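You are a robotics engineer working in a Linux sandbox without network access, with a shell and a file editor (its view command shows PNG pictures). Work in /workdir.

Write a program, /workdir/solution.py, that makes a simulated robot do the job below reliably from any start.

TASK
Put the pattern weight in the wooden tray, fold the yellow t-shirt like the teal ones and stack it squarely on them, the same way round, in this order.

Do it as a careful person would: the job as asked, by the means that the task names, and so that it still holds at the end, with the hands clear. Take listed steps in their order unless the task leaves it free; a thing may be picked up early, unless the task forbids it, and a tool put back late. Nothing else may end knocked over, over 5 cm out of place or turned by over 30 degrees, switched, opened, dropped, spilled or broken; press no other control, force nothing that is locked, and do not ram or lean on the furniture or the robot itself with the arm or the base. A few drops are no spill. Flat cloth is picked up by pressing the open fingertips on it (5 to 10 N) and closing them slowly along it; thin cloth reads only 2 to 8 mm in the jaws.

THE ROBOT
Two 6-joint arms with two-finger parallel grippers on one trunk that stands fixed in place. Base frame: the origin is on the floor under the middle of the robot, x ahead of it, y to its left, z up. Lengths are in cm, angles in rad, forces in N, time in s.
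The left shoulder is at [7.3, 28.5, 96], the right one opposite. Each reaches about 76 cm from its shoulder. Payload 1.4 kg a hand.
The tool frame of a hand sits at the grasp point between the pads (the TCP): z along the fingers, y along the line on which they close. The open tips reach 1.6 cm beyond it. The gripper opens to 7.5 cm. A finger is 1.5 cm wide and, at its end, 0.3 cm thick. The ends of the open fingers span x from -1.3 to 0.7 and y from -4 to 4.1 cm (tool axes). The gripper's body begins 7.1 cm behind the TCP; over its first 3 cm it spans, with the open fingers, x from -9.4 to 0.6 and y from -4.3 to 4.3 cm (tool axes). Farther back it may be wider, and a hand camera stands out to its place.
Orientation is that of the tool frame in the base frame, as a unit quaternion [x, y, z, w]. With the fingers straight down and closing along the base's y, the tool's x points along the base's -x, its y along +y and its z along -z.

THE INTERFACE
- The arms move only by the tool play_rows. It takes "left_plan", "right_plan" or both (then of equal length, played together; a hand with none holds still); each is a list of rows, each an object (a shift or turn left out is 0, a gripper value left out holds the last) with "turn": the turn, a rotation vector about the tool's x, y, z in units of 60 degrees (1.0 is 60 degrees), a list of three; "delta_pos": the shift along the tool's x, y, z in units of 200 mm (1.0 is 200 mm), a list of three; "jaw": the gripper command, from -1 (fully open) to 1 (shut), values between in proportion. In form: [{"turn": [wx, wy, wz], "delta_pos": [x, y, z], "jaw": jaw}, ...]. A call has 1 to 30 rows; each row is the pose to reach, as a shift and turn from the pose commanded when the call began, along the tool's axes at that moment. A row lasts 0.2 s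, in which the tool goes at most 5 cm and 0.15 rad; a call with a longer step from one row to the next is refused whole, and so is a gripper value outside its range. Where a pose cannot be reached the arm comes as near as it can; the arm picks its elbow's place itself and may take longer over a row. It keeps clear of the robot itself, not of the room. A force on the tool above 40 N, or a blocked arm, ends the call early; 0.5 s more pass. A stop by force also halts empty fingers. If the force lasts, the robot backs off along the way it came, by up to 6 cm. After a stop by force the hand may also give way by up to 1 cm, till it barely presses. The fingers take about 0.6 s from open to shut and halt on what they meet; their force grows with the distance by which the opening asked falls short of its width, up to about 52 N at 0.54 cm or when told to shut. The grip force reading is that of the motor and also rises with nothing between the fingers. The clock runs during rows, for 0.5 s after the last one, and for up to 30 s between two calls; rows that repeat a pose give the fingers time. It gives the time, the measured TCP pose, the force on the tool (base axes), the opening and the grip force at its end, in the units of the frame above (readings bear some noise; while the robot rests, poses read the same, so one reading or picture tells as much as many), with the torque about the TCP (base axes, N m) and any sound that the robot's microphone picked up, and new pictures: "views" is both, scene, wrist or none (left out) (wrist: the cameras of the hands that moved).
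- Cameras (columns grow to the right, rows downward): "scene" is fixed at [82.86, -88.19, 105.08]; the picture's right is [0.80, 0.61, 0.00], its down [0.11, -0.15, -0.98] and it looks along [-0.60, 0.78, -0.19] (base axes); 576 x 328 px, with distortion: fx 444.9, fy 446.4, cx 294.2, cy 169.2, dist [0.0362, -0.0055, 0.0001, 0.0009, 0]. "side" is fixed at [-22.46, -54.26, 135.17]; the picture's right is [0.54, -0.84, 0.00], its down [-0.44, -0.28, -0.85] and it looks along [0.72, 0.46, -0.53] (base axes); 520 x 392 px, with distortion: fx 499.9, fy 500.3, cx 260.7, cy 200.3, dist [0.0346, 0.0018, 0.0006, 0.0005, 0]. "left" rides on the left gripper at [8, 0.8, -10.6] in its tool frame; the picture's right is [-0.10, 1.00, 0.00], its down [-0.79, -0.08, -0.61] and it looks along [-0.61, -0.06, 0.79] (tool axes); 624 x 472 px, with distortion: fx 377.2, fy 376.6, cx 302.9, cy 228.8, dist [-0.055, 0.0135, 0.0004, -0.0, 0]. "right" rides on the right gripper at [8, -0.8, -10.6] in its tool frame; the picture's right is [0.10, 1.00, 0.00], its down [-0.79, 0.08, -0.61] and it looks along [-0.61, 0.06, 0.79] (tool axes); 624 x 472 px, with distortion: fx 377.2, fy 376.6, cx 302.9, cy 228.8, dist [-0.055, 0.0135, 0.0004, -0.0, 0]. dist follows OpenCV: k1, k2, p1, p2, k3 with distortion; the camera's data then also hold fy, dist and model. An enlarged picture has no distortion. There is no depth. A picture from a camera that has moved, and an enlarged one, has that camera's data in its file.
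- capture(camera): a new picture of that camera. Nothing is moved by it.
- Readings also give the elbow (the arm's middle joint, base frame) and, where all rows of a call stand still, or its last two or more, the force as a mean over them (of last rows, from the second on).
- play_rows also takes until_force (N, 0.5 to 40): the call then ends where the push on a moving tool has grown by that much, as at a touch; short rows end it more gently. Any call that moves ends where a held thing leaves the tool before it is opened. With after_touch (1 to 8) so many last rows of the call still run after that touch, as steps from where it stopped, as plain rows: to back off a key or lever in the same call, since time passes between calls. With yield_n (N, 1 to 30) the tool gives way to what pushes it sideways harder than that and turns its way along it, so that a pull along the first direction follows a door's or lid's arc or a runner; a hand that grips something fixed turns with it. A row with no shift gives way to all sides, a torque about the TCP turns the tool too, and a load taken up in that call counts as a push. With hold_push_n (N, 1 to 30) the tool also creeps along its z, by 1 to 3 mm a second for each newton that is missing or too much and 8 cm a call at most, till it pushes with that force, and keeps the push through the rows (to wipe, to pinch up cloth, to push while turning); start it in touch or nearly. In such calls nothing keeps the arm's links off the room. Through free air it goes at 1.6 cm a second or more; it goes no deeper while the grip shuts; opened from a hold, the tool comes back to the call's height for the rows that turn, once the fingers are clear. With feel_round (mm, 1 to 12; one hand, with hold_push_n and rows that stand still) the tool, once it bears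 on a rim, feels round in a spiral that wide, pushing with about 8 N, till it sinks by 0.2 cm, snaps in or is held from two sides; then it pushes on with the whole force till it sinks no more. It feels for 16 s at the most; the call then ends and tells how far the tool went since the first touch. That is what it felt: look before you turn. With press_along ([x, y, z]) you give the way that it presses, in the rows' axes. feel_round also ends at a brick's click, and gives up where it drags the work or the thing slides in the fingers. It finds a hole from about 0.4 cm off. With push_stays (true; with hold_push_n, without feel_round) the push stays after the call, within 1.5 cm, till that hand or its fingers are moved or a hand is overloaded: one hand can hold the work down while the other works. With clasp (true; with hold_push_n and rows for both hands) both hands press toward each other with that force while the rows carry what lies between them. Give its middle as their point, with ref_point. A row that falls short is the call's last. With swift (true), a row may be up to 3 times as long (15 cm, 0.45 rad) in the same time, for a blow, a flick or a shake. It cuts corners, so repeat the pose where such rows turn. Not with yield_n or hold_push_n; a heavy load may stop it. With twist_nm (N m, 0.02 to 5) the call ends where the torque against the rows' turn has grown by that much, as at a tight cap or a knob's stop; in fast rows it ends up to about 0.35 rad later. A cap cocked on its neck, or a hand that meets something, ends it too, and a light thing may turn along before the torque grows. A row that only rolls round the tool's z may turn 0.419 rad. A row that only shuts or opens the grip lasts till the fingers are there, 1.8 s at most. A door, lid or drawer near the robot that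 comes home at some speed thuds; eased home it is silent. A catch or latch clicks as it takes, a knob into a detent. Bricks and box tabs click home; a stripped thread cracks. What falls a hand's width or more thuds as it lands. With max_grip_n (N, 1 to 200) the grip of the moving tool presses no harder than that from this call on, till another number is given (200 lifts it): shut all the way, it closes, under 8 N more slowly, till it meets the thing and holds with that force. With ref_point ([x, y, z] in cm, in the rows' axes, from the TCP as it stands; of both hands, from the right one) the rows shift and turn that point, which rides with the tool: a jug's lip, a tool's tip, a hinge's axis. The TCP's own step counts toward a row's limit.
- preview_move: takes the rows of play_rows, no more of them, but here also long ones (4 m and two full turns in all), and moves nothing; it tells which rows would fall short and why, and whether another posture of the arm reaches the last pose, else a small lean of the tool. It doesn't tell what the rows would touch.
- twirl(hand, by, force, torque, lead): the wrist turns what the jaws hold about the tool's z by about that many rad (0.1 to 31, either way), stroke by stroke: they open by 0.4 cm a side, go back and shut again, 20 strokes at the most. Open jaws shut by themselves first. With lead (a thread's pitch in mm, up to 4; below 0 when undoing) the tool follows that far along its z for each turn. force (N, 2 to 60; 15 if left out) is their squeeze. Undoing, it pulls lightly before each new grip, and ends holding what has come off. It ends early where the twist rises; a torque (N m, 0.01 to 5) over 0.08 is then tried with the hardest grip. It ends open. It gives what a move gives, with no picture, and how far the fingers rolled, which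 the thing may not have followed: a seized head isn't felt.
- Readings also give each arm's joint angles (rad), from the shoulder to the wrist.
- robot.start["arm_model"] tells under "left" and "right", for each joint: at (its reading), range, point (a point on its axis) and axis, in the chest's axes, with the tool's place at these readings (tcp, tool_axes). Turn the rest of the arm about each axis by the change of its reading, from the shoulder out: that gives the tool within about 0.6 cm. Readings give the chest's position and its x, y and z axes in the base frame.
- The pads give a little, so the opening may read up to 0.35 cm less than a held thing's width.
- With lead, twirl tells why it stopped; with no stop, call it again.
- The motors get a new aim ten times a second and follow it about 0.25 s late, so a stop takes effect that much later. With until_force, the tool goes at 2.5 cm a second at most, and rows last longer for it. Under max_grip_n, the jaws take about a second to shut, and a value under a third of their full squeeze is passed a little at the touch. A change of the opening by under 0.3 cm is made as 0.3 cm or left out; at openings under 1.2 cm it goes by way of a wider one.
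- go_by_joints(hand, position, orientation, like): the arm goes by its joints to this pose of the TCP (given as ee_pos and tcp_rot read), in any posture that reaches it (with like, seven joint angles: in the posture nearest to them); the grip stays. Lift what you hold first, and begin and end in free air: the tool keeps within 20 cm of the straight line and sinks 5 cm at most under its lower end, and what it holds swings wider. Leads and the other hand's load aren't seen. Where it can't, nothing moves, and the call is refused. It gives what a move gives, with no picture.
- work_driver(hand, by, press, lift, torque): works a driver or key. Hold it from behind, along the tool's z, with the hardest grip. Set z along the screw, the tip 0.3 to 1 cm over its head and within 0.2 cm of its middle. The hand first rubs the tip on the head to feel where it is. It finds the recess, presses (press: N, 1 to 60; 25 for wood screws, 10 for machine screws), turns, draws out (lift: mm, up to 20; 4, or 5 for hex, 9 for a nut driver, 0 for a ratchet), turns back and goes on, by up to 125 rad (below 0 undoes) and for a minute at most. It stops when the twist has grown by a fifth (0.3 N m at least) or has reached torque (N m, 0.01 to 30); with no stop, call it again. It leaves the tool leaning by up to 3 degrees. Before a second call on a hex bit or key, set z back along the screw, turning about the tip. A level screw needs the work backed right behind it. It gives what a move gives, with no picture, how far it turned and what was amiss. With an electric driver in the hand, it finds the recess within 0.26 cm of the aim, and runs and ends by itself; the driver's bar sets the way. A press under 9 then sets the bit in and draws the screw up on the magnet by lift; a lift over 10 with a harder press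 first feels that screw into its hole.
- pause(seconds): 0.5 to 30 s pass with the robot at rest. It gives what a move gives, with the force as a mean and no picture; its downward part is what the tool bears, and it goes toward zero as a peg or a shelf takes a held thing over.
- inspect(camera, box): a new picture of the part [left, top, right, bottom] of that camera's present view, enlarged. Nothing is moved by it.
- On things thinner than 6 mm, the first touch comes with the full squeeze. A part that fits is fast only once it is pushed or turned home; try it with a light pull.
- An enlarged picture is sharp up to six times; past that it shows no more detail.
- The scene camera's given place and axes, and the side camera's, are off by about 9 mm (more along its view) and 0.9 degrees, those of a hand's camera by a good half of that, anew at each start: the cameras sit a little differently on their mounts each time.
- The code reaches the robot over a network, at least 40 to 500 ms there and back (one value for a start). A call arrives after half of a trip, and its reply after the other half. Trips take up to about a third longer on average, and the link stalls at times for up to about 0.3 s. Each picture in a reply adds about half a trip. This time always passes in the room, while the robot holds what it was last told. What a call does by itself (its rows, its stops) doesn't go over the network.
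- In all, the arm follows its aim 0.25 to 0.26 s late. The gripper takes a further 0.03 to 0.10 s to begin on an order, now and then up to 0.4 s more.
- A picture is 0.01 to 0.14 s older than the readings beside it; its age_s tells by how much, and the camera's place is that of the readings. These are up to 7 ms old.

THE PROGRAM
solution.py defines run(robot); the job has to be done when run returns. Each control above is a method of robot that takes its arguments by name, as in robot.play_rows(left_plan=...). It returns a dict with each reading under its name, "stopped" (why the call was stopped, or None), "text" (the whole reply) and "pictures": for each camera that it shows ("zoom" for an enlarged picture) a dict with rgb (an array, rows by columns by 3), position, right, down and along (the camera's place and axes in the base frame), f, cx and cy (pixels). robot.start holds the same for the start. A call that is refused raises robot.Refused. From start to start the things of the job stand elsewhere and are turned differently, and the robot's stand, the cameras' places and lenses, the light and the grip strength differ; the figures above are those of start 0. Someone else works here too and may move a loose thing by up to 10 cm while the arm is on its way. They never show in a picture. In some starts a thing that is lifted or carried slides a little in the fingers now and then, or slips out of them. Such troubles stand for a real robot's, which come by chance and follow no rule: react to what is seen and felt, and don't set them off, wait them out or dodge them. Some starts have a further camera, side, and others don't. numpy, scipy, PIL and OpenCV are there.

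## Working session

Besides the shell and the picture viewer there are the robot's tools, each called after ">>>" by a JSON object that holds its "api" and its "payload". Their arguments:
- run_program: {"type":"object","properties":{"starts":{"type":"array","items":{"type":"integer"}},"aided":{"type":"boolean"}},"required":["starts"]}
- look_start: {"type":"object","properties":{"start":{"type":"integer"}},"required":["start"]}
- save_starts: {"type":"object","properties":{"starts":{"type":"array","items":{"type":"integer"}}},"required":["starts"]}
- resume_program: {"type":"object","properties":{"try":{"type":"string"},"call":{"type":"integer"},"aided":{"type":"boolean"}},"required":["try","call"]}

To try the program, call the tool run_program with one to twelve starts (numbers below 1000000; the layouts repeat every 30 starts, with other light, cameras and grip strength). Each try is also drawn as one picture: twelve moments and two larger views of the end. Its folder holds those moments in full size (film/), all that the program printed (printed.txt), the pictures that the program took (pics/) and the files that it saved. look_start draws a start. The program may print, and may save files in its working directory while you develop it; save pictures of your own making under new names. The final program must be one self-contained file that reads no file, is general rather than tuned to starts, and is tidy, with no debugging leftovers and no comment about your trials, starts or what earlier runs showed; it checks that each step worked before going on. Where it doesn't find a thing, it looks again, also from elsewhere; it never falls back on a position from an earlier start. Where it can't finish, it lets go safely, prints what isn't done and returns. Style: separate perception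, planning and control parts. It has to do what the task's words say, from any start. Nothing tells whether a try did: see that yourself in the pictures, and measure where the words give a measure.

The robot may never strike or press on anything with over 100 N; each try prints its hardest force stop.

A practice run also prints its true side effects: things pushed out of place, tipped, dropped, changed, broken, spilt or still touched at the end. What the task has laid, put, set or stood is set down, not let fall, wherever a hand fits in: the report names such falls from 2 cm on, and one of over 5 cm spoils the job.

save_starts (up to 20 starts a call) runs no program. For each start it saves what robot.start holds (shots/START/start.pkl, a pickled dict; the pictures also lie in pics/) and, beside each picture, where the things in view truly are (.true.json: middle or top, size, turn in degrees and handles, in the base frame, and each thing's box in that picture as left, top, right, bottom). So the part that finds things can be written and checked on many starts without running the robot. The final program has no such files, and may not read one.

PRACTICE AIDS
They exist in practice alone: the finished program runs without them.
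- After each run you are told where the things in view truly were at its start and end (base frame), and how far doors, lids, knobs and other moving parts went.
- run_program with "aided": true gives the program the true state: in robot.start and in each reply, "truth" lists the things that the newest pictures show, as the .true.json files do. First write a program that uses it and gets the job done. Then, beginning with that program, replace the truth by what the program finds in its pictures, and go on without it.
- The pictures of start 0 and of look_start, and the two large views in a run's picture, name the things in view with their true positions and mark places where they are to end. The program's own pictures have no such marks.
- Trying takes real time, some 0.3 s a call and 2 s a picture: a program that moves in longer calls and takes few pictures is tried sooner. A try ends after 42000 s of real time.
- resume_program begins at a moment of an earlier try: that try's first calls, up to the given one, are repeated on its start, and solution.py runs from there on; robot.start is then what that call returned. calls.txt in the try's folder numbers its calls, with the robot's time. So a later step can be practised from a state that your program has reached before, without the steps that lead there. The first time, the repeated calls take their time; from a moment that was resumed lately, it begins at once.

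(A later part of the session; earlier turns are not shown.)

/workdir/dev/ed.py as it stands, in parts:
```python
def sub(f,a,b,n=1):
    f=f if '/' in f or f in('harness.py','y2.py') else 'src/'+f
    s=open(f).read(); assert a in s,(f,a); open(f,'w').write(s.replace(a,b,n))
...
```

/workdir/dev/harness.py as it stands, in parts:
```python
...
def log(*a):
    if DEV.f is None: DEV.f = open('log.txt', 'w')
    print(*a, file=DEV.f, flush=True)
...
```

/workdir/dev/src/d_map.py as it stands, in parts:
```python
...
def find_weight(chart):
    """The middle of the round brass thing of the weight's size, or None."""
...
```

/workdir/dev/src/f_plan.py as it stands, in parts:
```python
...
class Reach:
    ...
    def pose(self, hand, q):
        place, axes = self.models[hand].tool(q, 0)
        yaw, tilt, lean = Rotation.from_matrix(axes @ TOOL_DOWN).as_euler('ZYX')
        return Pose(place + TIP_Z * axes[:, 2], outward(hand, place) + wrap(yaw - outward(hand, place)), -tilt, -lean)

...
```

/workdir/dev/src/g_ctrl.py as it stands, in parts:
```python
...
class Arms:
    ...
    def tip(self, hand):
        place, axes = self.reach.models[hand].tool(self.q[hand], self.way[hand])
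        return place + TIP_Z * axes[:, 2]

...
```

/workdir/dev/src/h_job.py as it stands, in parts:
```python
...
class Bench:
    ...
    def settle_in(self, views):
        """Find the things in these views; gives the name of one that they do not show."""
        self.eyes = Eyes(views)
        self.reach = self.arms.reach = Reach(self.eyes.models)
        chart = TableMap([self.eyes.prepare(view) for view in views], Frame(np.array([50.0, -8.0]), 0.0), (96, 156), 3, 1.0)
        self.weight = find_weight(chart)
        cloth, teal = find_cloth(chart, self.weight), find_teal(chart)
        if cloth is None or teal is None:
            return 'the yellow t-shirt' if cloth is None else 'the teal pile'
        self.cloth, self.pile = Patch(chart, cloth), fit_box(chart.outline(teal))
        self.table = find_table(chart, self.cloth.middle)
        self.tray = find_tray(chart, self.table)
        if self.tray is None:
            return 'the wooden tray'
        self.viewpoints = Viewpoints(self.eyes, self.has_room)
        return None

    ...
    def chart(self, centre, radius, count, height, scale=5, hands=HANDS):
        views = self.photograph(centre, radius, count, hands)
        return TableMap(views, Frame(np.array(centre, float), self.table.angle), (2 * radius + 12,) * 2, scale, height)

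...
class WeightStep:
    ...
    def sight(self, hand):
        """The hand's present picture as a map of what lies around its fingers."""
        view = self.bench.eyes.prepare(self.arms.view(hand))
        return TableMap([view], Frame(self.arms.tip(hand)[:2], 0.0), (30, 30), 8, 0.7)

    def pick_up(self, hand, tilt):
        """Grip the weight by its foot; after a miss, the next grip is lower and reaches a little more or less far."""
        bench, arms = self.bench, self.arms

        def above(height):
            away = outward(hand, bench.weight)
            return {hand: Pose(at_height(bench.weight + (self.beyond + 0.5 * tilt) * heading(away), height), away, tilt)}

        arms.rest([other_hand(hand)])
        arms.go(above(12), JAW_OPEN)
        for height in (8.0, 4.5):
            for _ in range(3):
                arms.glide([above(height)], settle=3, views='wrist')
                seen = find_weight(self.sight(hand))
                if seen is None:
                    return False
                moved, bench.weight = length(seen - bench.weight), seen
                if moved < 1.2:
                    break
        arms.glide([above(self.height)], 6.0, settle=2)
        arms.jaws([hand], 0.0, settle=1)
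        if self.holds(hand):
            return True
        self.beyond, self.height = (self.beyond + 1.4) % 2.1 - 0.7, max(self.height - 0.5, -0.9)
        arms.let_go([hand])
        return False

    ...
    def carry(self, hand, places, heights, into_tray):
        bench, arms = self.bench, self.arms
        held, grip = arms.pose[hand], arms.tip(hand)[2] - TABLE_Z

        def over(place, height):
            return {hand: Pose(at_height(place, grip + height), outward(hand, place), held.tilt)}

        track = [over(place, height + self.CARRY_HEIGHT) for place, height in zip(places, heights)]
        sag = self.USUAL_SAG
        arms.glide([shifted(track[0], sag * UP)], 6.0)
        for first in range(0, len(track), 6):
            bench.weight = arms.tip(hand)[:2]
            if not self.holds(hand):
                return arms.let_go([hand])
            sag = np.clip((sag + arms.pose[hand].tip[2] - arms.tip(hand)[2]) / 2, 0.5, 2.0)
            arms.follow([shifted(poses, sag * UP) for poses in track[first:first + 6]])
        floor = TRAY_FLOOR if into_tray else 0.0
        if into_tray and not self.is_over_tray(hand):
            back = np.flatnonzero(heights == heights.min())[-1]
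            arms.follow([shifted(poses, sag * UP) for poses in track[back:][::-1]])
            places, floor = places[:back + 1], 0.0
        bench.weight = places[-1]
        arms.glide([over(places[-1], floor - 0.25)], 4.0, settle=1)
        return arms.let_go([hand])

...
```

```bash
cd /workdir/dev; cat src/a_head.py; sed -n 95,299p src/d_map.py
```

```text
"""Put the pattern weight in its tray, fold the yellow t-shirt and stack it on the teal ones.

Parts: geometry, perception (calibration, table map, things, shirt), planning, control and the job.
Lengths are in cm, angles in rad, and places in the robot's base frame.
"""
import contextlib
import functools
import itertools
import math
import re
from dataclasses import dataclass

import cv2
import numpy as np
from scipy import interpolate, ndimage, optimize, sparse
from scipy.spatial.transform import Rotation

HANDS = ('left', 'right')
SIDE = {'left': 1.0, 'right': -1.0}
TABLE_Z = 74.0
UP = np.array([0.0, 0.0, 1.0])

    def __init__(self, views, frame, size, scale, height):
        self.views, self.frame, self.scale, self.height = views, frame, scale, height
        self.shape = int(size[0] * scale), int(size[1] * scale)
        self.places = self.world(np.moveaxis(np.indices(self.shape), 0, -1))
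        points = np.dstack([self.places, np.full(self.shape, TABLE_Z + height)])
        self.layers, self.weights = map(np.array, zip(*(self.lay(view, points) for view in views)))
        self.seen = self.weights.sum(0) > 0
        self.tones = np.dstack([weighted_median(self.layers[..., k], self.weights) for k in range(3)])
        self.tones[~self.seen] = (0, 0, -3)

    @staticmethod
    def lay(view, points):
        pixels = view.project(points).astype(np.float32)
        distance = np.linalg.norm(points - view.place, axis=-1)
        steep = (view.place[2] - points[..., 2]) / distance
        free = cv2.remap(view.free.astype(np.uint8), pixels, None, cv2.INTER_NEAREST)
        weight = free * np.clip(steep - 0.45, 0, 1) ** 2 * 50 / distance
        return cv2.remap(view.tones, pixels, None, cv2.INTER_LINEAR), weight.astype(np.float32)

    def world(self, cells):
        return self.frame.world((np.array(self.shape) / 2 - cells) / self.scale)

    def cells(self, places):
        return np.array(self.shape) / 2 - self.frame.local(places) * self.scale

    def sample(self, image, places):
        cells = np.moveaxis(self.cells(places), -1, 0)
        return ndimage.map_coordinates(image.astype(np.float32), cells, order=1, mode='nearest')

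    def area(self, mask):
        return mask.sum() / self.scale ** 2

    def depth(self, mask):
        """The distance from the mask's outline, positive inside it."""
        inside, outside = (cv2.distanceTransform(m.astype(np.uint8), cv2.DIST_L2, 0) for m in (mask, ~mask))
        return np.where(mask, inside - 0.5, 0.5 - outside) / self.scale

    def outline(self, mask):
        contours, _ = cv2.findContours(mask.astype(np.uint8), cv2.RETR_EXTERNAL, cv2.CHAIN_APPROX_NONE)
        return self.world(max(contours, key=len)[:, 0, ::-1])

    def covered(self, frame, size):
        """The cells within a rectangle."""
        return (np.abs(frame.local(self.places)) <= np.array(size) / 2).all(-1)


def weighted_median(values, weights):
    order = np.argsort(values, axis=0)
    share = np.cumsum(np.take_along_axis(weights, order, 0), axis=0)
    middle = np.argmax(share >= share[-1] / 2, axis=0)[None]
    return np.take_along_axis(values, np.take_along_axis(order, middle, 0), 0)[0]


@dataclass
class Box:
    """A rectangle on the table: its middle and direction, and its length and width."""
    frame: Frame
    size: np.ndarray

    def corners(self):
        return self.frame.world(np.array([[1, 1], [1, -1], [-1, -1], [-1, 1]]) * self.size / 2)

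    def distance(self, places):
        beyond = np.abs(self.frame.local(places)) - self.size / 2
        return np.linalg.norm(np.maximum(beyond, 0), axis=-1) + np.minimum(beyond.max(-1), 0)


class Patch:
    """An area of any shape on a map."""

    def __init__(self, chart, mask):
        self.chart, self.mask = chart, mask
        self.depth, self.outline = chart.depth(mask), chart.outline(mask)
        self.middle, self.area = chart.places[mask].mean(0), chart.area(mask)

    def distance(self, places):
        return -self.chart.sample(self.depth, places)

    def rim(self, spacing):
        """Evenly spaced points of the smoothed outline, and its outward normals there."""
        line = ndimage.gaussian_filter1d(self.outline, 0.25 * self.chart.scale, axis=0, mode='wrap')
        run = np.concatenate([[0], np.cumsum(np.linalg.norm(np.diff(line, axis=0), axis=1))])
        points = np.column_stack([np.interp(np.arange(0, run[-1], spacing), run, line[:, i]) for i in (0, 1)])
        normals = (np.roll(points, -1, 0) - np.roll(points, 1, 0))[:, ::-1] * (1, -1)
        normals /= np.linalg.norm(normals, axis=1, keepdims=True) + 1e-9
        return points, normals * np.sign((normals * (points - self.middle)).sum())

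    def exit(self, start, direction, reach=16.0):
        """The last place within the patch on a line from the start; the start itself if there is none."""
        places = start + np.arange(0, reach, 0.1)[:, None] * direction
        inside = np.flatnonzero(self.distance(places) < 0)
        return places[inside[-1]] if len(inside) else np.array(start)

    def inner_point(self, wanted, depth, allowed=True):
        """The allowed place nearest to the wanted one that lies at least so deep within the patch."""
        depths = np.where(allowed, self.depth, -1)
        places = self.chart.places[depths >= min(depth, depths.max())]
        return places[np.linalg.norm(places - wanted, axis=1).argmin()]


def fit_box(outline):
    """The rectangle whose sides best follow an outline; its length is the longer side."""
    middle, size, angle = cv2.minAreaRect(outline.astype(np.float32))

    def box_of(v):
        return Box(Frame(v[:2], v[2]), v[3:])

    fits = [optimize.least_squares(lambda v: box_of(v).distance(outline), [*middle, math.radians(angle) + turn, *size],
                                   loss='cauchy', f_scale=0.3) for turn in (0.0, 0.4, -0.4)]
    box = box_of(min(fits, key=lambda fit: fit.cost).x)
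    if box.size[1] > box.size[0]:
        box = Box(Frame(box.frame.origin, box.frame.angle + math.pi / 2), box.size[::-1])
    return box


def find_table(chart, anchor):
    """The table's top as a frame on its front edge that points away from the robot."""
    bare = opened(is_bare(chart.tones), 2 * chart.scale)
    top = max(blobs(bare)[:3], key=lambda blob: chart.sample(chart.depth(blob), anchor[None])[0])
    floor = grown(opened(is_wood(chart.tones) & ~top, 1.5 * chart.scale), 2 * chart.scale)
    edge = chart.outline(top)
    edge = edge[(chart.sample(floor, edge) > 0.5) & (np.linalg.norm(edge, axis=1) < 75)]
    angles = np.radians(np.arange(-70, 70, 0.5))
    votes = [np.histogram(edge @ heading(angle), bins=np.arange(6, 60, 0.5))[0] for angle in angles]
    i, j = np.unravel_index(ndimage.gaussian_filter(np.array(votes, float), 1).argmax(), np.shape(votes))
    return Frame(heading(angles[i]) * (6.25 + 0.5 * j), angles[i])


TRAY_SIZE, TRAY_FLOOR, TRAY_RIM = np.array([19.0, 12.0]), 0.5, 2.2


def find_tray(chart, table):
    """The dark reddish rectangle of the tray's size with bare table around it, or None."""
    wood = is_wood(chart.tones) & (chart.tones[..., 2] < -0.4) & (table.local(chart.places)[..., 0] > 1)
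    found = []
    for blob in blobs(opened(wood, 0.8 * chart.scale)):
        around = grown(blob, 3 * chart.scale) & ~grown(blob, chart.scale)
        if 100 < chart.area(blob) < 320 and is_bare(chart.tones)[around].mean() > 0.4:
            hull = cv2.convexHull(np.argwhere(blob)[:, ::-1].astype(np.int32))
            box = fit_box(chart.outline(cv2.fillConvexPoly(np.zeros(chart.shape, np.uint8), hull, 1)))
            red, yellow, _ = np.median(chart.tones[blob], axis=0)
            if 8 < box.size[1] < 15 and 11 < box.size[0] < 22:
                found.append((0.01 * np.abs(box.size - TRAY_SIZE).sum() + yellow - 2 * red, box))
    return min(found, key=lambda option: option[0])[1] if found else None


WEIGHT_RADIUS, WEIGHT_HEIGHT = 2.4, 3.6


def find_weight(chart):
    """The middle of the round brass thing of the weight's size, or None."""
    red, yellow = chart.tones[..., 0], chart.tones[..., 1]
    brass = closed(is_yellow(chart.tones), 0.4 * chart.scale).astype(np.float32)
    reach = int(4 * chart.scale)
    radius = np.linalg.norm(np.indices((2 * reach + 1,) * 2) - reach, axis=0) / chart.scale

    def ring(image, inner, outer):
        band = ((radius >= inner) & (radius < outer)).astype(np.float32)
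        return cv2.filter2D(image, -1, band / band.sum())

    rim = ring(brass, WEIGHT_RADIUS - 0.6, WEIGHT_RADIUS)
    score = rim + 0.5 * ring(brass, 0, WEIGHT_RADIUS - 0.6) - ring(brass, WEIGHT_RADIUS + 0.1, WEIGHT_RADIUS + 0.9)
    score[(ring(red + 0.5 * yellow, 0, 2.0) < 0.4) | (rim < 0.6)] = 0
    while score.max() > 0.95:
        place = chart.world(np.array(np.unravel_index(score.argmax(), score.shape)))
        if gloss(chart.views, place) > 0.29:
            return place
        score[np.linalg.norm(chart.places - place, axis=-1) < 2 * WEIGHT_RADIUS] = 0
    return None


def gloss(views, place):
    """How steeply the brightness changes around this place: much on turned brass, little on matt things."""
    chart = TableMap(views, Frame(place, 0.0), (5, 5), 8, 1.0)
    inner = np.linalg.norm(chart.places - place, axis=-1) < 1.7
    slopes = [chart.scale * np.hypot(*np.gradient(layer[..., 2]))[inner].mean()
              for layer, weight in zip(chart.layers, chart.weights) if weight[inner].min() > 0]
    return np.median(slopes) if slopes else 0.0


PILE_SIZE, PILE_HEIGHT = np.array([19.2, 17.3]), 4.0


def square_up(outline, angle):
    """The rectangle round an outline whose length lies about in this direction."""
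    box = fit_box(outline)
    frame = Frame(box.frame.origin, angle + wrap(box.frame.angle - angle, math.pi / 2))
    low, high = np.percentile(frame.local(outline), [2, 98], axis=0)
    return Box(Frame(frame.world((low + high) / 2), frame.angle), high - low)


def find_teal(chart, loaded=False):
    """The mask of the teal shirts, with the yellow one if it lies on them, or None."""
    found = blobs(opened(is_teal(chart.tones) | (is_yellow(chart.tones) & loaded), 0.6 * chart.scale))
    return found[0] if found and chart.area(found[0]) > 200 else None


def find_cloth(chart, weight):
    """The mask of the yellow shirt, or None; the brass weight is left out if its place is known."""
    yellow = is_yellow(chart.tones)
    if weight is not None:
        yellow &= np.linalg.norm(chart.places - weight, axis=-1) > WEIGHT_RADIUS + 0.7
    found = blobs(opened(closed(yellow, 0.3 * chart.scale), 0.4 * chart.scale))
    return found[0] if found and chart.area(found[0]) > 120 else None
```

```bash
cd /workdir/dev; cp -r src src_v9; grep -n "class Terrain" -A62 src/f_plan.py; cat dg.py; cat y8.py; ls ../runs | tail -5
```

```text
233:class Terrain:
234-    """A coarse grid of the table, for carrying something low and around what lies there."""
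235-    STEP = 2.0
236-
237-    def __init__(self, table, obstacles):
238-        """Each obstacle is a function that gives the distance to it, and its height."""
239-        self.places = np.stack(np.meshgrid(np.arange(10, 80, self.STEP), np.arange(-70, 60, self.STEP), indexing='ij'), -1)
240-        self.edge = table.local(self.places)[..., 0]
241-        distances = np.array([distance(self.places) for distance, _ in obstacles])
242-        self.room = np.minimum(distances.min(0), self.edge)
243-        self.heights = np.max([height * np.clip((7.5 - d) / 3, 0, 1) for d, (_, height) in zip(distances, obstacles)], axis=0)
244-
245-    def cell(self, place):
246-        return int(np.linalg.norm(self.places - place, axis=-1).argmin())
247-
248-    def handover(self, start, goal):
249-        """A free spot that is reached with ease by the hands that are nearest to start and goal."""
250-        hands = {nearest_hand(start), nearest_hand(goal)}
251-        far = np.max([reach_distance(hand, self.places) for hand in hands], axis=0, initial=50 if len(hands) == 2 else 36)
252-        cost = far + 0.15 * np.linalg.norm(self.places - start, axis=-1) + 6 * np.maximum(7 - self.room, 0)
253-        return self.places.reshape(-1, 2)[cost.argmin()]
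254-
255-    def route(self, start, goal, strain):
256-        """Places from start to goal, and the height that has to be cleared at each; strain tells the arm's at a place."""
257-        strains = np.apply_along_axis(strain, -1, self.places)
258-        cost = (1 + 2 * self.heights + 5 * np.maximum(4 - self.edge, 0) + 100 * (strains > 0) + 4 * grown(strains > 0, 1)).ravel()
259-        index = np.arange(cost.size).reshape(strains.shape)
260-        links = [(index[:-1], index[1:], 1.0), (index[:, :-1], index[:, 1:], 1.0),
261-                 (index[:-1, :-1], index[1:, 1:], 1.41), (index[:-1, 1:], index[1:, :-1], 1.41)]
262-        a, b, size = (np.concatenate([np.broadcast_to(link[i], link[0].shape).ravel() for link in links]) for i in range(3))
263-        graph = sparse.csr_matrix((size * (cost[a] + cost[b]), (a, b)), shape=(cost.size,) * 2)
264-        previous = sparse.csgraph.dijkstra(graph, directed=False, indices=self.cell(goal), return_predecessors=True)[1]
265-        cells = [self.cell(start)]
266-        while previous[cells[-1]] >= 0:
267-            cells.append(previous[cells[-1]])
268-        places = np.vstack([start, start, self.places.reshape(-1, 2)[cells[1:-1]], goal, goal])
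269-        places[1:-1] = ndimage.uniform_filter1d(places, 3, axis=0)[1:-1]
270-        return places, self.heights.ravel()[[self.cell(place) for place in places]]
271-
272-
273-def choose_site(table, tray):
274-    """Where to spread the shirt: a frame at the place of its collar that points toward its hem."""
275-    body = np.array(list(itertools.product(np.linspace(2.5, PATTERN.LENGTH + 1, 8), np.linspace(-14, 14, 7))))
276-    sleeves = np.array(list(itertools.product((9, 16), (-19, -16, 16, 19))))
277-    best = []
278-    for x, y, angle in itertools.product(np.arange(23, 40, 1.0), np.arange(-39, 40, 1.5), np.radians(np.arange(-50, 51, 10))):
279-        site = Frame(np.array([x, y]), angle)
280-        far = max(reach_distance(hand, site.world((PATTERN.LENGTH - 3, 8 * SIDE[hand]))) for hand in HANDS)
281-        if far > 75:
282-            continue
283-        shoulders = {hand: site.world((4, 11 * SIDE[hand])) for hand in HANDS}
284-        cost = far + 5 * max(far - 68.5, 0) + 12 * abs(angle)
285-        cost += sum(1.5 * max(28 - reach_distance(hand, place), 0) + 3 * max(27 - place[0], 0) for hand, place in shoulders.items())
286-        for points, weight in ((site.world(body), 8.0), (site.world(sleeves), 2.0)):
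287-            room = min(table.local(points)[:, 0].min(), tray.distance(points).min())
288-            cost += weight * max(1.5 - room, 0)
289-        best.append((cost, site))
290-    return min(best, key=lambda option: option[0])[1]
# compact story per start
import sys,glob,re
run=sys.argv[1]
for d in ([f'../runs/{run}_start{k}' for k in sys.argv[2:]] or sorted(glob.glob(f'../runs/{run}_start*'),key=lambda s:int(s.split('start')[1]))):
    s='';n=0;ch=0;p=0;turns=0
    for l in open(d+'/log.txt'):
        w=l.split(' ')[0];v=re.findall(r'-?\d+\.?\d*',l)
        if w=='CHART': ch=int(l[8:10])
        if w=='LIE': n+=1;continue
        if w=='PLAN': p+=1;continue
        if w in('MARK','BLOCKED','FLAWS','PACKET','END','Traceback'):
            if n: s+=f' L{n}';n=0
            if p: s+=f' P{p}';p=0
        if w=='MARK': s+=f' F@{ch}';turns=0
        if w=='TURN':
            turns+=1
            if turns>2: s+=' T%s(%d,%s)'%(v[0],float(v[1]),v[2])
        if w=='SWEEP': s+=' s%d'%float(v[0])
        if w=='FLAWS': s+=' <%d: %sx%s q%s j%s n%s y%s>'%(ch,v[0],v[1],v[4],v[5],v[6][3:],v[8])
        if w=='STACK': s+=' S%s'%v[0]
        if w=='BLOCKED': s+=' !%s/%s@%d'%(re.search(r'left the tool|left a hand|out of reach|force|not caught|meet|room|pushed|$',l)[0].replace(' ','_'),prev,ch)
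        if w=='Traceback': s+=' EXC'
        if w.isdigit():
            c=l.split(' ')[4].split('/')
        if w=='PINCH' or w=='PLAN': pass
        prev={'PINCH':locals().get('prev'),'LOOK':'spr','TURN':'turn','SWEEP':'sweep','PROFILE':'roll','PACKET':'draw','PILE':'push'}.get(w,locals().get('prev'))
    print(d.split('start')[1]+':',s)
def body(robot):
    b = Bench(robot); b.survey()
    _c = Bench.chart
    def chart(self, *a, **k): c = _c(self, *a, **k); dump_chart(c, 'w'); return c
    Bench.chart = chart
    _s = WeightStep.sight
    def sight(self, h): c = _s(self, h); dump_chart(c, 'sight'); return c
    WeightStep.sight = sight
    patch = b.see('the teal pile', find_teal, b.pile.frame.origin, 15, 3, PILE_HEIGHT - 1)
    p = turned_to_collar(patch.chart.views, patch.outline, PILE_HEIGHT, b.table.angle); log('PILE', p.frame.origin, round(math.degrees(p.frame.angle)), p.size, teal())
    DEV.cap = 260
    WeightStep(b).run()
def run(robot): devrun(robot, body)
044_start50
044_start54
044_start57
044_start61
044_start83
```

```bash
cd /workdir/runs; ls -d 044*; grep -n "carry" 044*start50*/log.txt | head -14 | cut -c1-200; grep -n "carry" 044*start57*/log.txt | head -12 | cut -c1-200
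```

```text
044_start107
044_start115
044_start120
044_start134
044_start149
044_start156
044_start34
044_start50
044_start54
044_start57
044_start61
044_start83
35:33 t91 +1.4 R97 carry/glide/follow |r [ 36.6 -33.6   2. ] e[-0.4  0.1 -0.4] F[-1  0 -6] w4.58 
36:34 t93 +1.9 R99 move_on/carry/follow |r [ 43.8 -29.9   1.6] e[-0.2  0.1 -0.4] F[-3  0 -2] w4.58 
37:35 t95 +1.8 R101 move_on/carry/follow |r [ 54.9 -22.1   1.2] e[-0.4 -0.1 -0.7] F[-6  0 -2] w4.58 
38:36 t97 +1.9 R103 move_on/carry/follow |r [ 53.8 -10.3   1. ] e[-0.9 -0.3 -1. ] F[-7 -3 -2] w4.58 
39:37 t99 +1.9 R105 move_on/carry/follow |r [50.7  1.6  1.4] e[-0.6 -0.4 -0.8] F[-8 -5 -3] w4.58 
40:38 t100 +1.9 R107 move_on/carry/follow |r [39.3 11.2  2.2] e[-0.7 -1.4 -2.2] F[ 5  6 -4] w4.58 
41:39 t102 +1.5 R109 move_on/carry/follow |r [33.5 14.9  3. ] e[-0.4 -1.6 -2.1] F[ 4  7 -4] w4.58 
42:40 t103 +1.0 R111 move_on/carry/is_over_tray |r [33.5 15.   3. ] e[-0.3 -1.5 -2.1] F[ 4  8 -4] w4.58 
43:41 t106 +2.8 R113 move_on/carry/follow |r [49.   2.9  1.5] e[-1.  -1.1 -1.4] F[-7 -6 -3] w4.58 
44:42 t108 +2.1 R115 carry/glide/follow |r [49.5  3.1  0. ] e[-0.5 -0.9  0.4] F[-2 -2  4] w4.58 
45:43 t109 +1.2 R116 carry/let_go/jaws |r [50.   3.4 -0.2] e[ 0.  -0.6  0.1] F[0 0 2] w7.48 
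61:59 t153 +1.8 R146 carry/glide/follow |l [48.7  2.8  2.8] e[-0.5  0.2 -1.7] F[ 8 -4 -4] w4.58 
62:60 t155 +1.8 R148 move_on/carry/follow |l [42.9  9.9  2.1] e[-1.1  0.5 -1.4] F[ 4 -3 -4] w4.58 
63:61 t157 +1.9 R149 move_on/carry/follow |l [32.4 12.3  4.7] e[-0.3  0.3 -0.5] F[ 3 -2 -3] w4.58 
23:21 t60 +1.6 R79 carry/glide/follow |l [ 41.2 -12.9   0.5] e[-0.5  0.5 -2.2] F[ 6 -7 -4] w4.65 
24:22 t62 +1.9 R81 move_on/carry/follow |l [38.9 -4.8  1.4] e[-1.1  1.2 -1.8] F[ 3 -4 -5] w4.65 
25:23 t64 +1.9 R83 move_on/carry/follow |l [39.   6.9  2.2] e[-1.   0.9 -1.2] F[ 3 -2 -4] w4.65 
26:24 t66 +1.9 R85 move_on/carry/follow |l [45.5 18.3  2.9] e[-0.5  0.3 -0.3] F[-3  2 -2] w4.65 
27:25 t67 +1.9 R87 move_on/carry/follow |l [53.3 30.3  4.4] e[-0.7  0.3 -0.3] F[-5  0 -2] w4.65 
28:26 t69 +1.8 R89 move_on/carry/follow |l [53.9 37.4  3.9] e[-0.8 -0.1 -0.6] F[-6 -1 -2] w4.65 
29:27 t70 +1.1 R91 move_on/carry/is_over_tray |l [53.9 37.4  4. ] e[-0.8 -0.1 -0.5] F[-6 -2 -2] w4.65 
30:28 t73 +2.4 R93 carry/glide/follow |l [53.8 37.4  0.3] e[-0.8 -0.1 -0.1] F[-1  0  2] w4.65 
31:29 t74 +1.3 R94 carry/let_go/jaws |l [54.  37.5  0.3] e[-0.7 -0.  -0.1] F[-2  0  1] w7.50 
47:41 t111 +1.6 R166 carry/glide/follow |l [58.4 17.1  4.2] e[ 0.   0.1 -0.8] F[ 5 -1 -1] w0.42 |r [68.3 -0.4  4.6] e[-0.   0.4 -0.4] F[ 1  1 -2] w0.21 g11 
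48:42 t115 +3.6 R225 carry/glide/follow |l [39.2  4.2  0.7] e[0.9 0.  0.7] F[0 0 4] w0.40 |r [57.9  2.   0.9] e[-0.2  0.2  0.9] F[0 0 3] w0.21 g4 
62:53 t141 +1.3 R375 carry/glide/follow |l [57.3  2.1  4.1] e[-0.1 -0.  -0.9] F[-1  0 -1] w0.38 |r [39.6  4.4  5.2] e[0.4 0.1 0.2] F[-1 -1 -3] w0.40 g3 
```

```bash
cd /workdir/dev; cat > /tmp/e1.py <<'EOF'
from ed import *
# 1 weight
sub('h_job.py',"for place, height in zip(places, heights)]","for place, height in zip(places, ndimage.maximum_filter1d(heights, 5))]")
sub('h_job.py',"for first in range(0, len(track), 6):","for first in range(0, len(track), 3):")
sub('h_job.py',"sag = np.clip((sag + arms.pose[hand].tip[2] - arms.tip(hand)[2]) / 2, 0.5, 2.0)","sag = np.clip(arms.pose[hand].tip[2] - arms.tip(hand)[2], 0.6, 2.4)")
sub('h_job.py',"track[first:first + 6]","track[first:first + 3]")
sub('d_map.py','''def find_weight(chart):
    """The middle of the round brass thing of the weight's size, or None."""''','''def find_weight(chart, expected=None):
    """The middle of the round brass thing of the weight's size, or None; in doubt, the one near the expected place."""''')
sub('d_map.py','''    while score.max() > 0.95:
''','''    if expected is not None:
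        score += 0.3 * (score > 0.95) * (np.linalg.norm(chart.places - expected, axis=-1) < 5)
    while score.max() > 0.95:
''')
sub('h_job.py',"seen = find_weight(self.sight(hand))","seen = find_weight(self.sight(hand), bench.weight)")
sub('h_job.py',"            weight = find_weight(chart)\n","            weight = find_weight(chart, bench.weight)\n")
EOF
python3 /tmp/e1.py 2>&1 || PYTHONPATH=. python3 /tmp/e1.py; cat t28.py; python3 t28.py 044 | cut -c1-260 | head -60
```

```text
Traceback (most recent call last):
  File "/tmp/e1.py", line 1, in <module>
    from ed import *
ModuleNotFoundError: No module named 'ed'
import re,glob,sys,numpy as np
for d in sorted(glob.glob(f'../runs/{sys.argv[1]}_start*')):
    try: L=open(d+'/log.txt').read().split('\n')
    except: continue
    Z={'l':[],'r':[]};P=[];G=[]
    for l in L:
        for h,p,w in re.findall(r'\|([lr]) \[([^\]]*)\] e\[[^\]]*\] F\[[^\]]*\] w([\d.]+)',l):
            p=np.array(p.split(),float)
            if 'pinch/follow' in l and float(w)>2 and p[2]<2: Z[h].append(p[2])
            if 'push/follow' in l: P.append(p[2])
            if 'push/glide' in l and p[2]<4: G.append(p[2])
    if P: print(d[8:],*['%s %.1f %.1f %.1f'%(h,*np.percentile(z,[10,50,90])) for h,z in Z.items()],'| push start %.1f %.1f %.1f'%tuple(np.percentile(G,[0,50,100])),'end %.1f %.1f %.1f'%tuple(np.percentile(P,[0,50,100])))
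044_start107 l 0.2 0.6 0.9 r -0.1 0.2 0.6 | push start 0.8 0.9 1.2 end 0.4 0.6 1.1
044_start115 l -0.4 -0.2 0.1 r -0.5 -0.2 0.2 | push start 0.2 0.4 0.7 end -0.2 0.3 0.6
044_start134 l -0.1 0.2 0.4 r 0.1 0.2 0.5 | push start 0.9 1.1 1.4 end 0.4 0.8 1.2
044_start149 l 0.2 0.4 0.8 r 0.0 0.2 1.4 | push start 0.7 0.9 1.2 end 0.4 0.8 1.5
044_start156 l -0.2 0.0 0.4 r 0.0 0.2 0.5 | push start 0.5 0.9 1.3 end 0.1 0.9 1.4
044_start34 l 0.2 0.3 0.6 r 0.1 0.5 0.8 | push start 0.6 1.0 1.6 end -0.1 1.5 2.3
044_start50 l -0.2 0.1 0.1 r -0.5 -0.4 -0.1 | push start 0.2 0.4 0.8 end 0.0 0.2 1.0
044_start54 l -0.7 -0.3 0.0 r -0.5 -0.4 -0.2 | push start 0.2 0.5 0.8 end -0.4 0.2 0.7
044_start57 l -0.1 0.1 0.5 r 0.0 0.3 0.8 | push start 0.3 1.0 1.3 end 0.3 0.8 2.0
044_start61 l 0.0 0.1 0.5 r -0.3 -0.1 0.1 | push start -0.1 0.6 1.1 end 0.1 0.5 1.4
044_start83 l 0.1 0.2 0.7 r 0.0 0.5 0.9 | push start 0.6 0.9 1.2 end 1.0 1.6 1.9
```

```bash
cd /workdir/runs; grep -E "PLAN|push/|^PILE" 044_start83/log.txt | cut -c1-150 | head -60; grep -E "PLAN|push/|^PILE" 044_start34/log.txt | cut -c1-150 | head -50
```

```text
PLAN [70.4  1.1] 47 miss 7.1 [('rDRAW', 2.5, 0.0, 10.0)] 1
PILE [70.9 -5.9] 47 [18.7 17.1] t(70.9 -6.0 47) 0(70.9 -5.2 45)
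PLAN [70.9 -5.9] 47 miss 1.2 [] 0
PLAN [70.3 -6.1] 47 miss 28.9 [('rDRAW', 2.0, 0.0, 14.0)] 3
PILE [ 61.6 -16.2] 45 [18.7 17.3] t(61.8 -16.3 46) 0(61.8 -15.5 44)
PLAN [ 61.6 -16.2] 45 miss 15.3 [('r', 0.0, -4.0, 6.0)] 3
456 t1211 +4.5 R5027 push/go/travel |r [ 49.4 -22.6  10.7] e[-0.3 -0.1 -0.4] F[ 5 -1 -1] w0.00 
457 t1212 +1.6 R5028 push/glide/follow |r [ 49.1 -22.7   0.9] e[-0.6 -0.2 -0.2] F[0 0 2] w0.00 
458 t1214 +1.0 R5028 push/push/follow |r [ 51.8 -21.1   1.5] e[ 0.4 -0.3  0.4] F[-3  0  2] w0.00 
459 t1215 +1.2 R5029 push/push/follow |r [ 53.9 -17.1   1.6] e[ 0.6 -0.7  0.8] F[ 4 -2  1] w0.00 
460 t1216 +1.2 R5031 push/push/follow |r [ 56.9 -12.3   1.6] e[ 0.6 -0.2  1.1] F[-5 -2  3] w0.00 
461 t1218 +1.8 R5033 push/glide/follow |r [ 54.6 -14.9  11.2] e[0.4 0.  0.1] F[ 0  1 -2] w0.00 
PILE [ 65.8 -12.5] 23 [20.1 17.6] t(67.1 -13.0 22) 0(64.7 -13.3 28)
PLAN [ 65.8 -12.5] 23 miss 20.4 [('rDRAW', 1.75, 0.0, 10.0)] 1
PILE [ 55.5 -13.3] 23 [20.7 17.8] t(56.7 -13.2 24) 0(54.5 -13.6 30)
PLAN [ 55.5 -13.3] 23 miss 1.9 [] 0
PILE [ 55.4 -13.6] 26 [20.8 17.8] t(56.7 -13.2 24) 0(54.5 -13.6 30)
PLAN [ 55.4 -13.6] 26 miss 24.4 [('r', 1.0, -1.3, 8.0)] 3
489 t1306 +3.8 R5244 push/go/travel |r [ 59.8 -25.3  11.9] e[ 0.3 -0.4  0.5] F[-6  0  0] w0.00 
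490 t1307 +1.6 R5245 push/glide/follow |r [ 59.2 -25.2   1.2] e[-0.3 -0.3 -0.2] F[-8  1  1] w0.00 
491 t1308 +1.0 R5246 push/push/follow |r [ 59.1 -23.1   1.9] e[ 0.6 -0.2  0.5] F[-8  1  1] w0.00 
492 t1310 +1.4 R5251 push/push/follow |r [ 57.6 -20.6   1.5] e[ 1.1 -0.7  0.6] F[ 0 -1  0] w0.00 
493 t1311 +1.2 R5258 push/push/follow |r [ 55.8 -17.5   1.6] e[ 1.2 -0.6  0.9] F[0 0 2] w0.00 
494 t1312 +1.0 R5265 push/push/follow |r [ 54.2 -15.6   1. ] e[ 0.7 -0.8  0.6] F[-5 -1  1] w0.00 
495 t1314 +2.1 R5270 push/glide/follow |r [ 54.9 -17.   10.9] e[ 0.2 -0.  -0.4] F[-1  0 -3] w0.00 
PILE [53.6 -6.1] 15 [18.4 18.6] t(54.7 -6.5 11) 0(52.4 -7.3 17)
PLAN [53.6 -6.1] 15 miss 29.5 [('r', 0.0, 0.0, 8.0)] 2
498 t1325 +2.9 R5277 push/go/travel |r [ 41.  -10.1  10.9] e[-0.1 -0.6 -0.2] F[3 2 0] w0.00 
499 t1326 +1.6 R5277 push/glide/follow |r [ 40.4 -10.2   0.6] e[-0.7 -0.8 -0.5] F[0 0 1] w0.00 
500 t1327 +1.0 R5278 push/push/follow |r [43.4 -8.7  1.4] e[0.1 0.2 0.3] F[-2 -2  1] w0.00 
501 t1329 +1.2 R5283 push/push/follow |r [46.6 -7.5  1.7] e[0.1 0.5 0.7] F[-4 -2  4] w0.00 
502 t1330 +1.2 R5290 push/push/follow |r [50.  -6.6  1.7] e[0.2 0.6 1.1] F[-6 -2  4] w0.00 
503 t1331 +1.0 R5296 push/push/follow |r [52.3 -5.8  1.7] e[0.2 0.8 1.3] F[-6 -2  5] w0.00 
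504 t1333 +1.8 R5302 push/glide/follow |r [50.1 -7.2 11.2] e[ 0.2 -0.1  0.1] F[ 0 -1 -2] w0.00 
PILE [60.8 -4.9] 10 [17.9 18.4] t(61.8 -5.5 6) 0(58.0 -6.2 12)
PLAN [60.8 -4.9] 10 miss 20.8 [('r', 0.0, 4.0, 3.0)] 2
507 t1345 +4.3 R5309 push/go/travel |r [ 48.4 -11.5  10.6] e[-0.3 -0.5 -0.5] F[ 4  2 -1] w0.00 
508 t1346 +1.6 R5309 push/glide/follow |r [ 48.2 -11.4   0.8] e[-0.5 -0.4 -0.3] F[0 0 2] w0.00 
509 t1347 +1.0 R5311 push/push/follow |r [ 51.  -10.2   1.7] e[0.2 0.4 0.6] F[-3 -2  2] w0.00 
510 t1349 +1.4 R5320 push/push/follow |r [ 56.8 -11.4   1.6] e[0.3 0.3 0.9] F[-5 -1  3] w0.00 
511 t1351 +1.8 R5326 push/glide/follow |r [ 53.6 -11.   11.4] e[0.2 0.  0.3] F[-1  0 -3] w0.00 
PILE [63.  -4.6] 23 [17.9 18.3] t(64.1 -4.7 19) 0(59.4 -6.5 17)
PLAN [63.  -4.6] 23 miss 14.2 [('r', 0.0, 2.6, 10.0)] 1
514 t1361 +2.5 R5332 push/go/travel |r [ 51.6 -12.2  10.6] e[-0.5 -0.3 -0.5] F[5 0 0] w0.00 
515 t1362 +1.6 R5333 push/glide/follow |r [ 51.4 -12.2   1.2] e[-0.6 -0.3  0. ] F[1 0 1] w0.00 
516 t1363 +1.0 R5336 push/push/follow |r [ 54.2 -11.2   1.4] e[ 0.1 -0.2  0.3] F[-4 -2  2] w0.00 
517 t1364 +1.2 R5343 push/push/follow |r [ 58.1 -10.4   1.6] e[0.2 0.2 0.7] F[-5 -1  3] w0.00 
518 t1366 +1.2 R5350 push/push/follow |r [62.3 -9.5  1.8] e[0.3 0.3 1.2] F[-6  0  3] w0.00 
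519 t1367 +1.4 R5360 push/push/follow |r [67.5 -8.4  1.9] e[ 0.5 -0.6  1.3] F[-9 -2  3] w0.00 
520 t1369 +1.8 R5368 push/glide/follow |r [64.9 -9.2 11. ] e[ 0.3 -0.2 -0.1] F[ 0  0 -2] w0.00 
PILE [69.5  0.8] 46 [18. 18.] t(70.5 0.8 42) 0(65.5 -2.9 31)
PLAN [66.9  1.6] 77 miss 8.3 [('rDRAW', 2.25, 0.0, 14.0)] 1
PILE [ 69.5 -11.1] 83 [19.1 17.7] t(70.6 -11.1 85) 0(70.5 -11.2 83)
PLAN [ 68.9 -11.6] 84 miss 38.5 [('rDRAW', 1.5, 0.0, 6.0)] 5
PILE [ 65.1 -15.4] 79 [19.  17.6] t(66.5 -15.3 79) 0(66.2 -15.0 76)
PLAN [ 65.1 -15.4] 79 miss 32.7 [('r', 0.0, -4.0, 6.0)] 4
257 t664 +4.8 R2440 push/go/travel |r [ 58.9 -27.8  11.4] e[ 0.1 -0.4  0.4] F[-7  1 -1] w0.00 
258 t666 +1.6 R2441 push/glide/follow |r [ 58.8 -27.8   1.6] e[ 0.  -0.4  0.5] F[-4  1  1] w0.00 
259 t667 +1.1 R2441 push/push/follow |r [ 59.2 -25.4   1.6] e[-0.  -0.3  0.6] F[-8  2  0] w0.00 
260 t668 +1.2 R2442 push/push/follow |r [ 57.9 -20.9  -0.1] e[-0.5 -0.5 -0.6] F[ 7 -1 -1] w0.00 
261 t669 +1.2 R2444 push/push/follow |r [ 57.4 -15.4   0.2] e[-1.  -0.3 -1.1] F[ 5  0 -2] w0.00 
262 t671 +1.9 R2446 push/glide/follow |r [ 58.4 -18.5  10.6] e[ 0.2  0.  -0.4] F[-1  1 -3] w0.00 
PILE [ 66.7 -11.1] 55 [18.3 17.2] t(68.2 -11.0 56) 0(67.8 -10.1 54)
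PLAN [ 66.7 -11.1] 55 miss 26.3 [('r', 0.0, -4.0, 8.0)] 3
265 t683 +5.8 R2456 push/go/travel |r [ 55.5 -19.2  10.2] e[-0.5  0.2 -0.7] F[ 7  1 -1] w0.00 
266 t685 +1.7 R2457 push/glide/follow |r [ 55.5 -19.    1.1] e[-0.5  0.3  0.1] F[-1  0  1] w0.00 
267 t686 +1.0 R2457 push/push/follow |r [ 57.5 -17.6   1.5] e[ 0.3 -0.1  0.6] F[-6  0  2] w0.00 
268 t687 +1.2 R2459 push/push/follow |r [ 59.5 -14.    1.6] e[ 1. -1.  1.] F[ 5 -2  4] w0.00 
269 t688 +1.2 R2461 push/push/follow |r [61.2 -8.5  1.5] e[ 0.7 -0.2  1.3] F[-7 -3  5] w0.00 
270 t689 +1.0 R2463 push/push/follow |r [63.4 -5.6  1.5] e[ 0.8 -0.1  1.3] F[-6 -2  3] w0.00 
271 t691 +1.9 R2465 push/glide/follow |r [60.8 -8.  11.2] e[0.3 0.2 0.2] F[-1  0 -2] w0.00 
PILE [70.2 -6.6] 23 [23.2 19.2] t(74.4 -6.0 23) 0(70.5 -7.3 38)
PLAN [70.2 -6.6] 23 miss 27.8 [('r', 0.0, -1.3, 3.0)] 3
279 t718 +4.8 R2483 push/rest/travel |l [24.3 30.  24.8] e[0.  0.2 0.2] F[ 1 -1  2] w7.50 
280 t721 +2.9 R2485 push/go/travel |r [ 57.6 -10.5  11. ] e[-0.3 -0.1  0.1] F[-5 -3  1] w0.00 
281 t723 +1.6 R2486 push/glide/follow |r [ 57.3 -10.7   0.7] e[-0.5 -0.3 -0.3] F[-1  0  2] w0.00 
282 t724 +1.0 R2487 push/push/follow |r [60.  -9.5  1.4] e[0.3 0.1 0.5] F[-4 -2  2] w0.00 
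283 t725 +1.6 R2489 push/push/follow |r [64.1 -7.5  1.6] e[ 0.6 -0.2  1. ] F[-6 -3  2] w0.00 
284 t727 +1.8 R2491 push/glide/follow |r [62.2 -8.6 10.8] e[ 0.6 -0.2 -0.2] F[-2  0 -2] w0.00 
PILE [71.2 -7.1] 22 [23.1 17.6] t(75.1 -5.9 22) 0(71.2 -7.1 37)
PLAN [71.2 -7.1] 22 miss 29.9 [('rDRAW', 2.0, 0.0, 18.0)] 1
PILE [63.4 -8.9] 29 [22.8 18.3] t(67.1 -7.8 29) 0(63.4 -9.3 43)
PLAN [63.4 -8.9] 29 miss 15.2 [('rDRAW', 2.25, 0.0, 10.0)] 2
PILE [ 58.5 -13.4] 49 [22.8 18.1] t(61.6 -11.5 47) 0(58.3 -14.0 62)
PLAN [ 58.5 -13.4] 49 miss 13.1 [('r', 0.0, -4.0, 6.0)] 2
307 t797 +4.1 R2550 push/go/travel |r [ 46.7 -20.6  10.6] e[-0.3 -0.2 -0.4] F[ 5 -1 -1] w0.00 
308 t798 +1.7 R2551 push/glide/follow |r [ 46.5 -20.7   0.9] e[-0.4 -0.3 -0.1] F[ 1 -1  2] w0.00 
309 t799 +1.0 R2552 push/push/follow |r [ 48.7 -19.1   1.2] e[ 0.2 -0.5  0.3] F[-4  0  1] w0.00 
310 t801 +1.2 R2554 push/push/follow |r [ 51.  -14.8   1.7] e[ 0.8 -0.7  0.9] F[ 3 -1  1] w0.00 
311 t802 +1.2 R2556 push/push/follow |r [53.7 -9.8  1.5] e[ 0.8 -0.2  1.2] F[-5 -4  5] w0.00 
312 t804 +1.9 R2558 push/glide/follow |r [ 51.5 -12.1  11.2] e[0.5 0.4 0.2] F[ 0  0 -2] w0.00 
PILE [62.  -9.9] 28 [22.3 18.4] t(65.5 -9.1 27) 0(62.1 -10.5 41)
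PLAN [62.  -9.9] 28 miss 12.8 [('r', 0.0, -4.0, 1.5)] 2
315 t817 +5.6 R2567 push/go/travel |r [ 48.2 -12.2  10.6] e[-0.5  0.2 -0.4] F[ 4  1 -1] w0.00 
316 t819 +1.7 R2568 push/glide/follow |r [ 48.  -12.2   0.7] e[-0.7  0.2 -0.3] F[0 0 2] w0.00 
317 t820 +1.0 R2569 push/push/follow |r [ 51.  -11.3   1.4] e[0.2 0.  0.4] F[-3 -2  3] w0.00 
318 t821 +1.0 R2570 push/push/follow |r [52.8 -8.9  1. ] e[-0.1 -0.1  0.3] F[-4 -1  2] w0.00 
319 t823 +1.8 R2572 push/glide/follow |r [ 51.2 -11.1  11.2] e[0.4 0.2 0.2] F[-1  0 -2] w0.00 
PILE [65.  -9.3] 16 [22.4 17.3] t(68.5 -8.7 15) 0(64.9 -9.4 28)
PLAN [65.  -9.3] 16 miss 19.2 [('rDRAW', 2.25, 0.0, 10.0)] 2
PILE [ 58.4 -15.1] 14 [22.  17.8] t(61.7 -14.6 13) 0(58.0 -15.3 26)
```

```bash
cd /workdir/dev; cat > t43.py <<'EOF'
import re,glob,sys,numpy as np,math
rows=[]
for run in sys.argv[1:]:
  for d in sorted(glob.glob(f'../runs/{run}_start*')):
    try: L=open(d+'/log.txt').read().split('\n')
    except: continue
    cur=None;last=None
    for l in L:
        m=re.findall(r'\|([lr]) \[([^\]]*)\] e\[([^\]]*)\] F\[([^\]]*)\] w([\d.]+)',l)
        if 'push/glide' in l and m:
            h,p,e,F,w=m[0];p=np.array(p.split(),float);e=np.array(e.split(),float)
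            if p[2]<4: cur=dict(h=h,P=[p],E=[e],F=[],d=d[8:],n=l.split()[0])
        if 'push/follow' in l and cur and m:
            h,p,e,F,w=m[0];cur['P'].append(np.array(p.split(),float));cur['E'].append(np.array(e.split(),float));cur['F'].append(np.array(F.split(),float))
        if l.startswith('PILE') or l.startswith('PACKET'):
            t=re.findall(r'([t0])\(([^)]*)\)',l)
            if len(t)==2:
                a,b=[np.array(x[1].split(),float) for x in t];an=math.radians(b[2]);dd=a[:2]-b[:2]
                rel=np.array([dd[0]*math.cos(an)+dd[1]*math.sin(an),-dd[0]*math.sin(an)+dd[1]*math.cos(an)])
                if cur and len(cur['P'])>2:
                    P=np.array(cur['P']);dr=P[-1,:2]-P[0,:2];out=P[0,:2]-(6,30 if cur['h']=='l' else -30)
                    c=dr@out/np.linalg.norm(dr)/np.linalg.norm(out)
                    rows.append((c,np.linalg.norm(out),P[0,2],P[1,2],P[2:,2].mean(),cur['E'][0][2],cur['E'][1][2],np.array(cur['E'])[2:,2].mean(),np.array(cur['F'])[1:,2].max(),np.linalg.norm(rel-last) if last is not None else -1,cur['d'],cur['n']))
                last=rel;cur=None
R=np.array([r[:10] for r in rows]);np.set_printoptions(precision=2,suppress=True,linewidth=160)
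print('cos r z0 z1 zrest e0 e1 erest Fz slip')
for lo,hi in((-1,-.5),(-.5,-.15),(-.15,.15),(.15,.5),(.5,.8),(.8,1.01)):
    m=(R[:,0]>=lo)&(R[:,0]<hi)
    if m.any(): print(m.sum(),R[m].mean(0),'\n  sd',R[m].std(0))
for lo,hi in((-1,0),(0,.4),(.4,.8),(.8,1.1),(1.1,1.4),(1.4,3)):
    m=(R[:,4]>=lo)&(R[:,4]<hi)&(R[:,9]>=0)
    print(lo,hi,m.sum(),np.sort(R[m,9])[::-1][:12])
EOF
python3 t43.py 040 041 042 044
```

```text
cos r z0 z1 zrest e0 e1 erest Fz slip
31 [-0.71 42.89  0.74  0.49  0.5   0.07 -0.17 -0.25 -0.26  0.08] 
  sd [0.13 6.22 0.32 0.42 0.3  0.15 0.22 0.27 1.7  0.5 ]
18 [-0.31 40.74  0.79  0.47  0.59  0.07 -0.22 -0.25 -0.5   0.32] 
  sd [0.11 7.02 0.37 0.51 0.39 0.22 0.28 0.38 1.54 0.29]
8 [-0.01 37.89  0.79  0.5   0.51  0.11 -0.11 -0.28 -0.5   0.21] 
  sd [0.07 7.94 0.46 0.56 0.41 0.23 0.37 0.34 1.58 0.17]
8 [ 0.3  36.73  0.76  0.55  0.99  0.07 -0.16  0.21  2.5   0.51] 
  sd [0.1  8.61 0.31 0.4  0.49 0.18 0.3  0.51 1.58 0.54]
9 [ 0.63 39.34  0.71  0.93  0.99 -0.04  0.21  0.44  2.89  0.98] 
  sd [0.07 8.21 0.36 0.47 0.53 0.16 0.25 0.59 1.45 1.54]
17 [ 0.96 41.09  0.51  1.21  1.01 -0.35  0.35  0.41  2.53  0.42] 
  sd [0.05 8.67 0.36 0.31 0.58 0.22 0.21 0.55 1.5  0.47]
-1 0 3 [0.27 0.14 0.07]
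0 0.4 23 [0.56 0.5  0.43 0.42 0.41 0.4  0.38 0.38 0.22 0.22 0.15 0.13]
0.4 0.8 27 [0.88 0.86 0.72 0.47 0.39 0.35 0.34 0.32 0.31 0.31 0.3  0.29]
0.8 1.1 17 [1.32 0.63 0.56 0.48 0.43 0.4  0.39 0.37 0.35 0.26 0.18 0.14]
1.1 1.4 4 [0.91 0.54 0.4  0.09]
1.4 3 11 [4.4  2.83 1.51 1.44 1.24 1.2  1.04 1.02 0.63 0.19 0.04]
```

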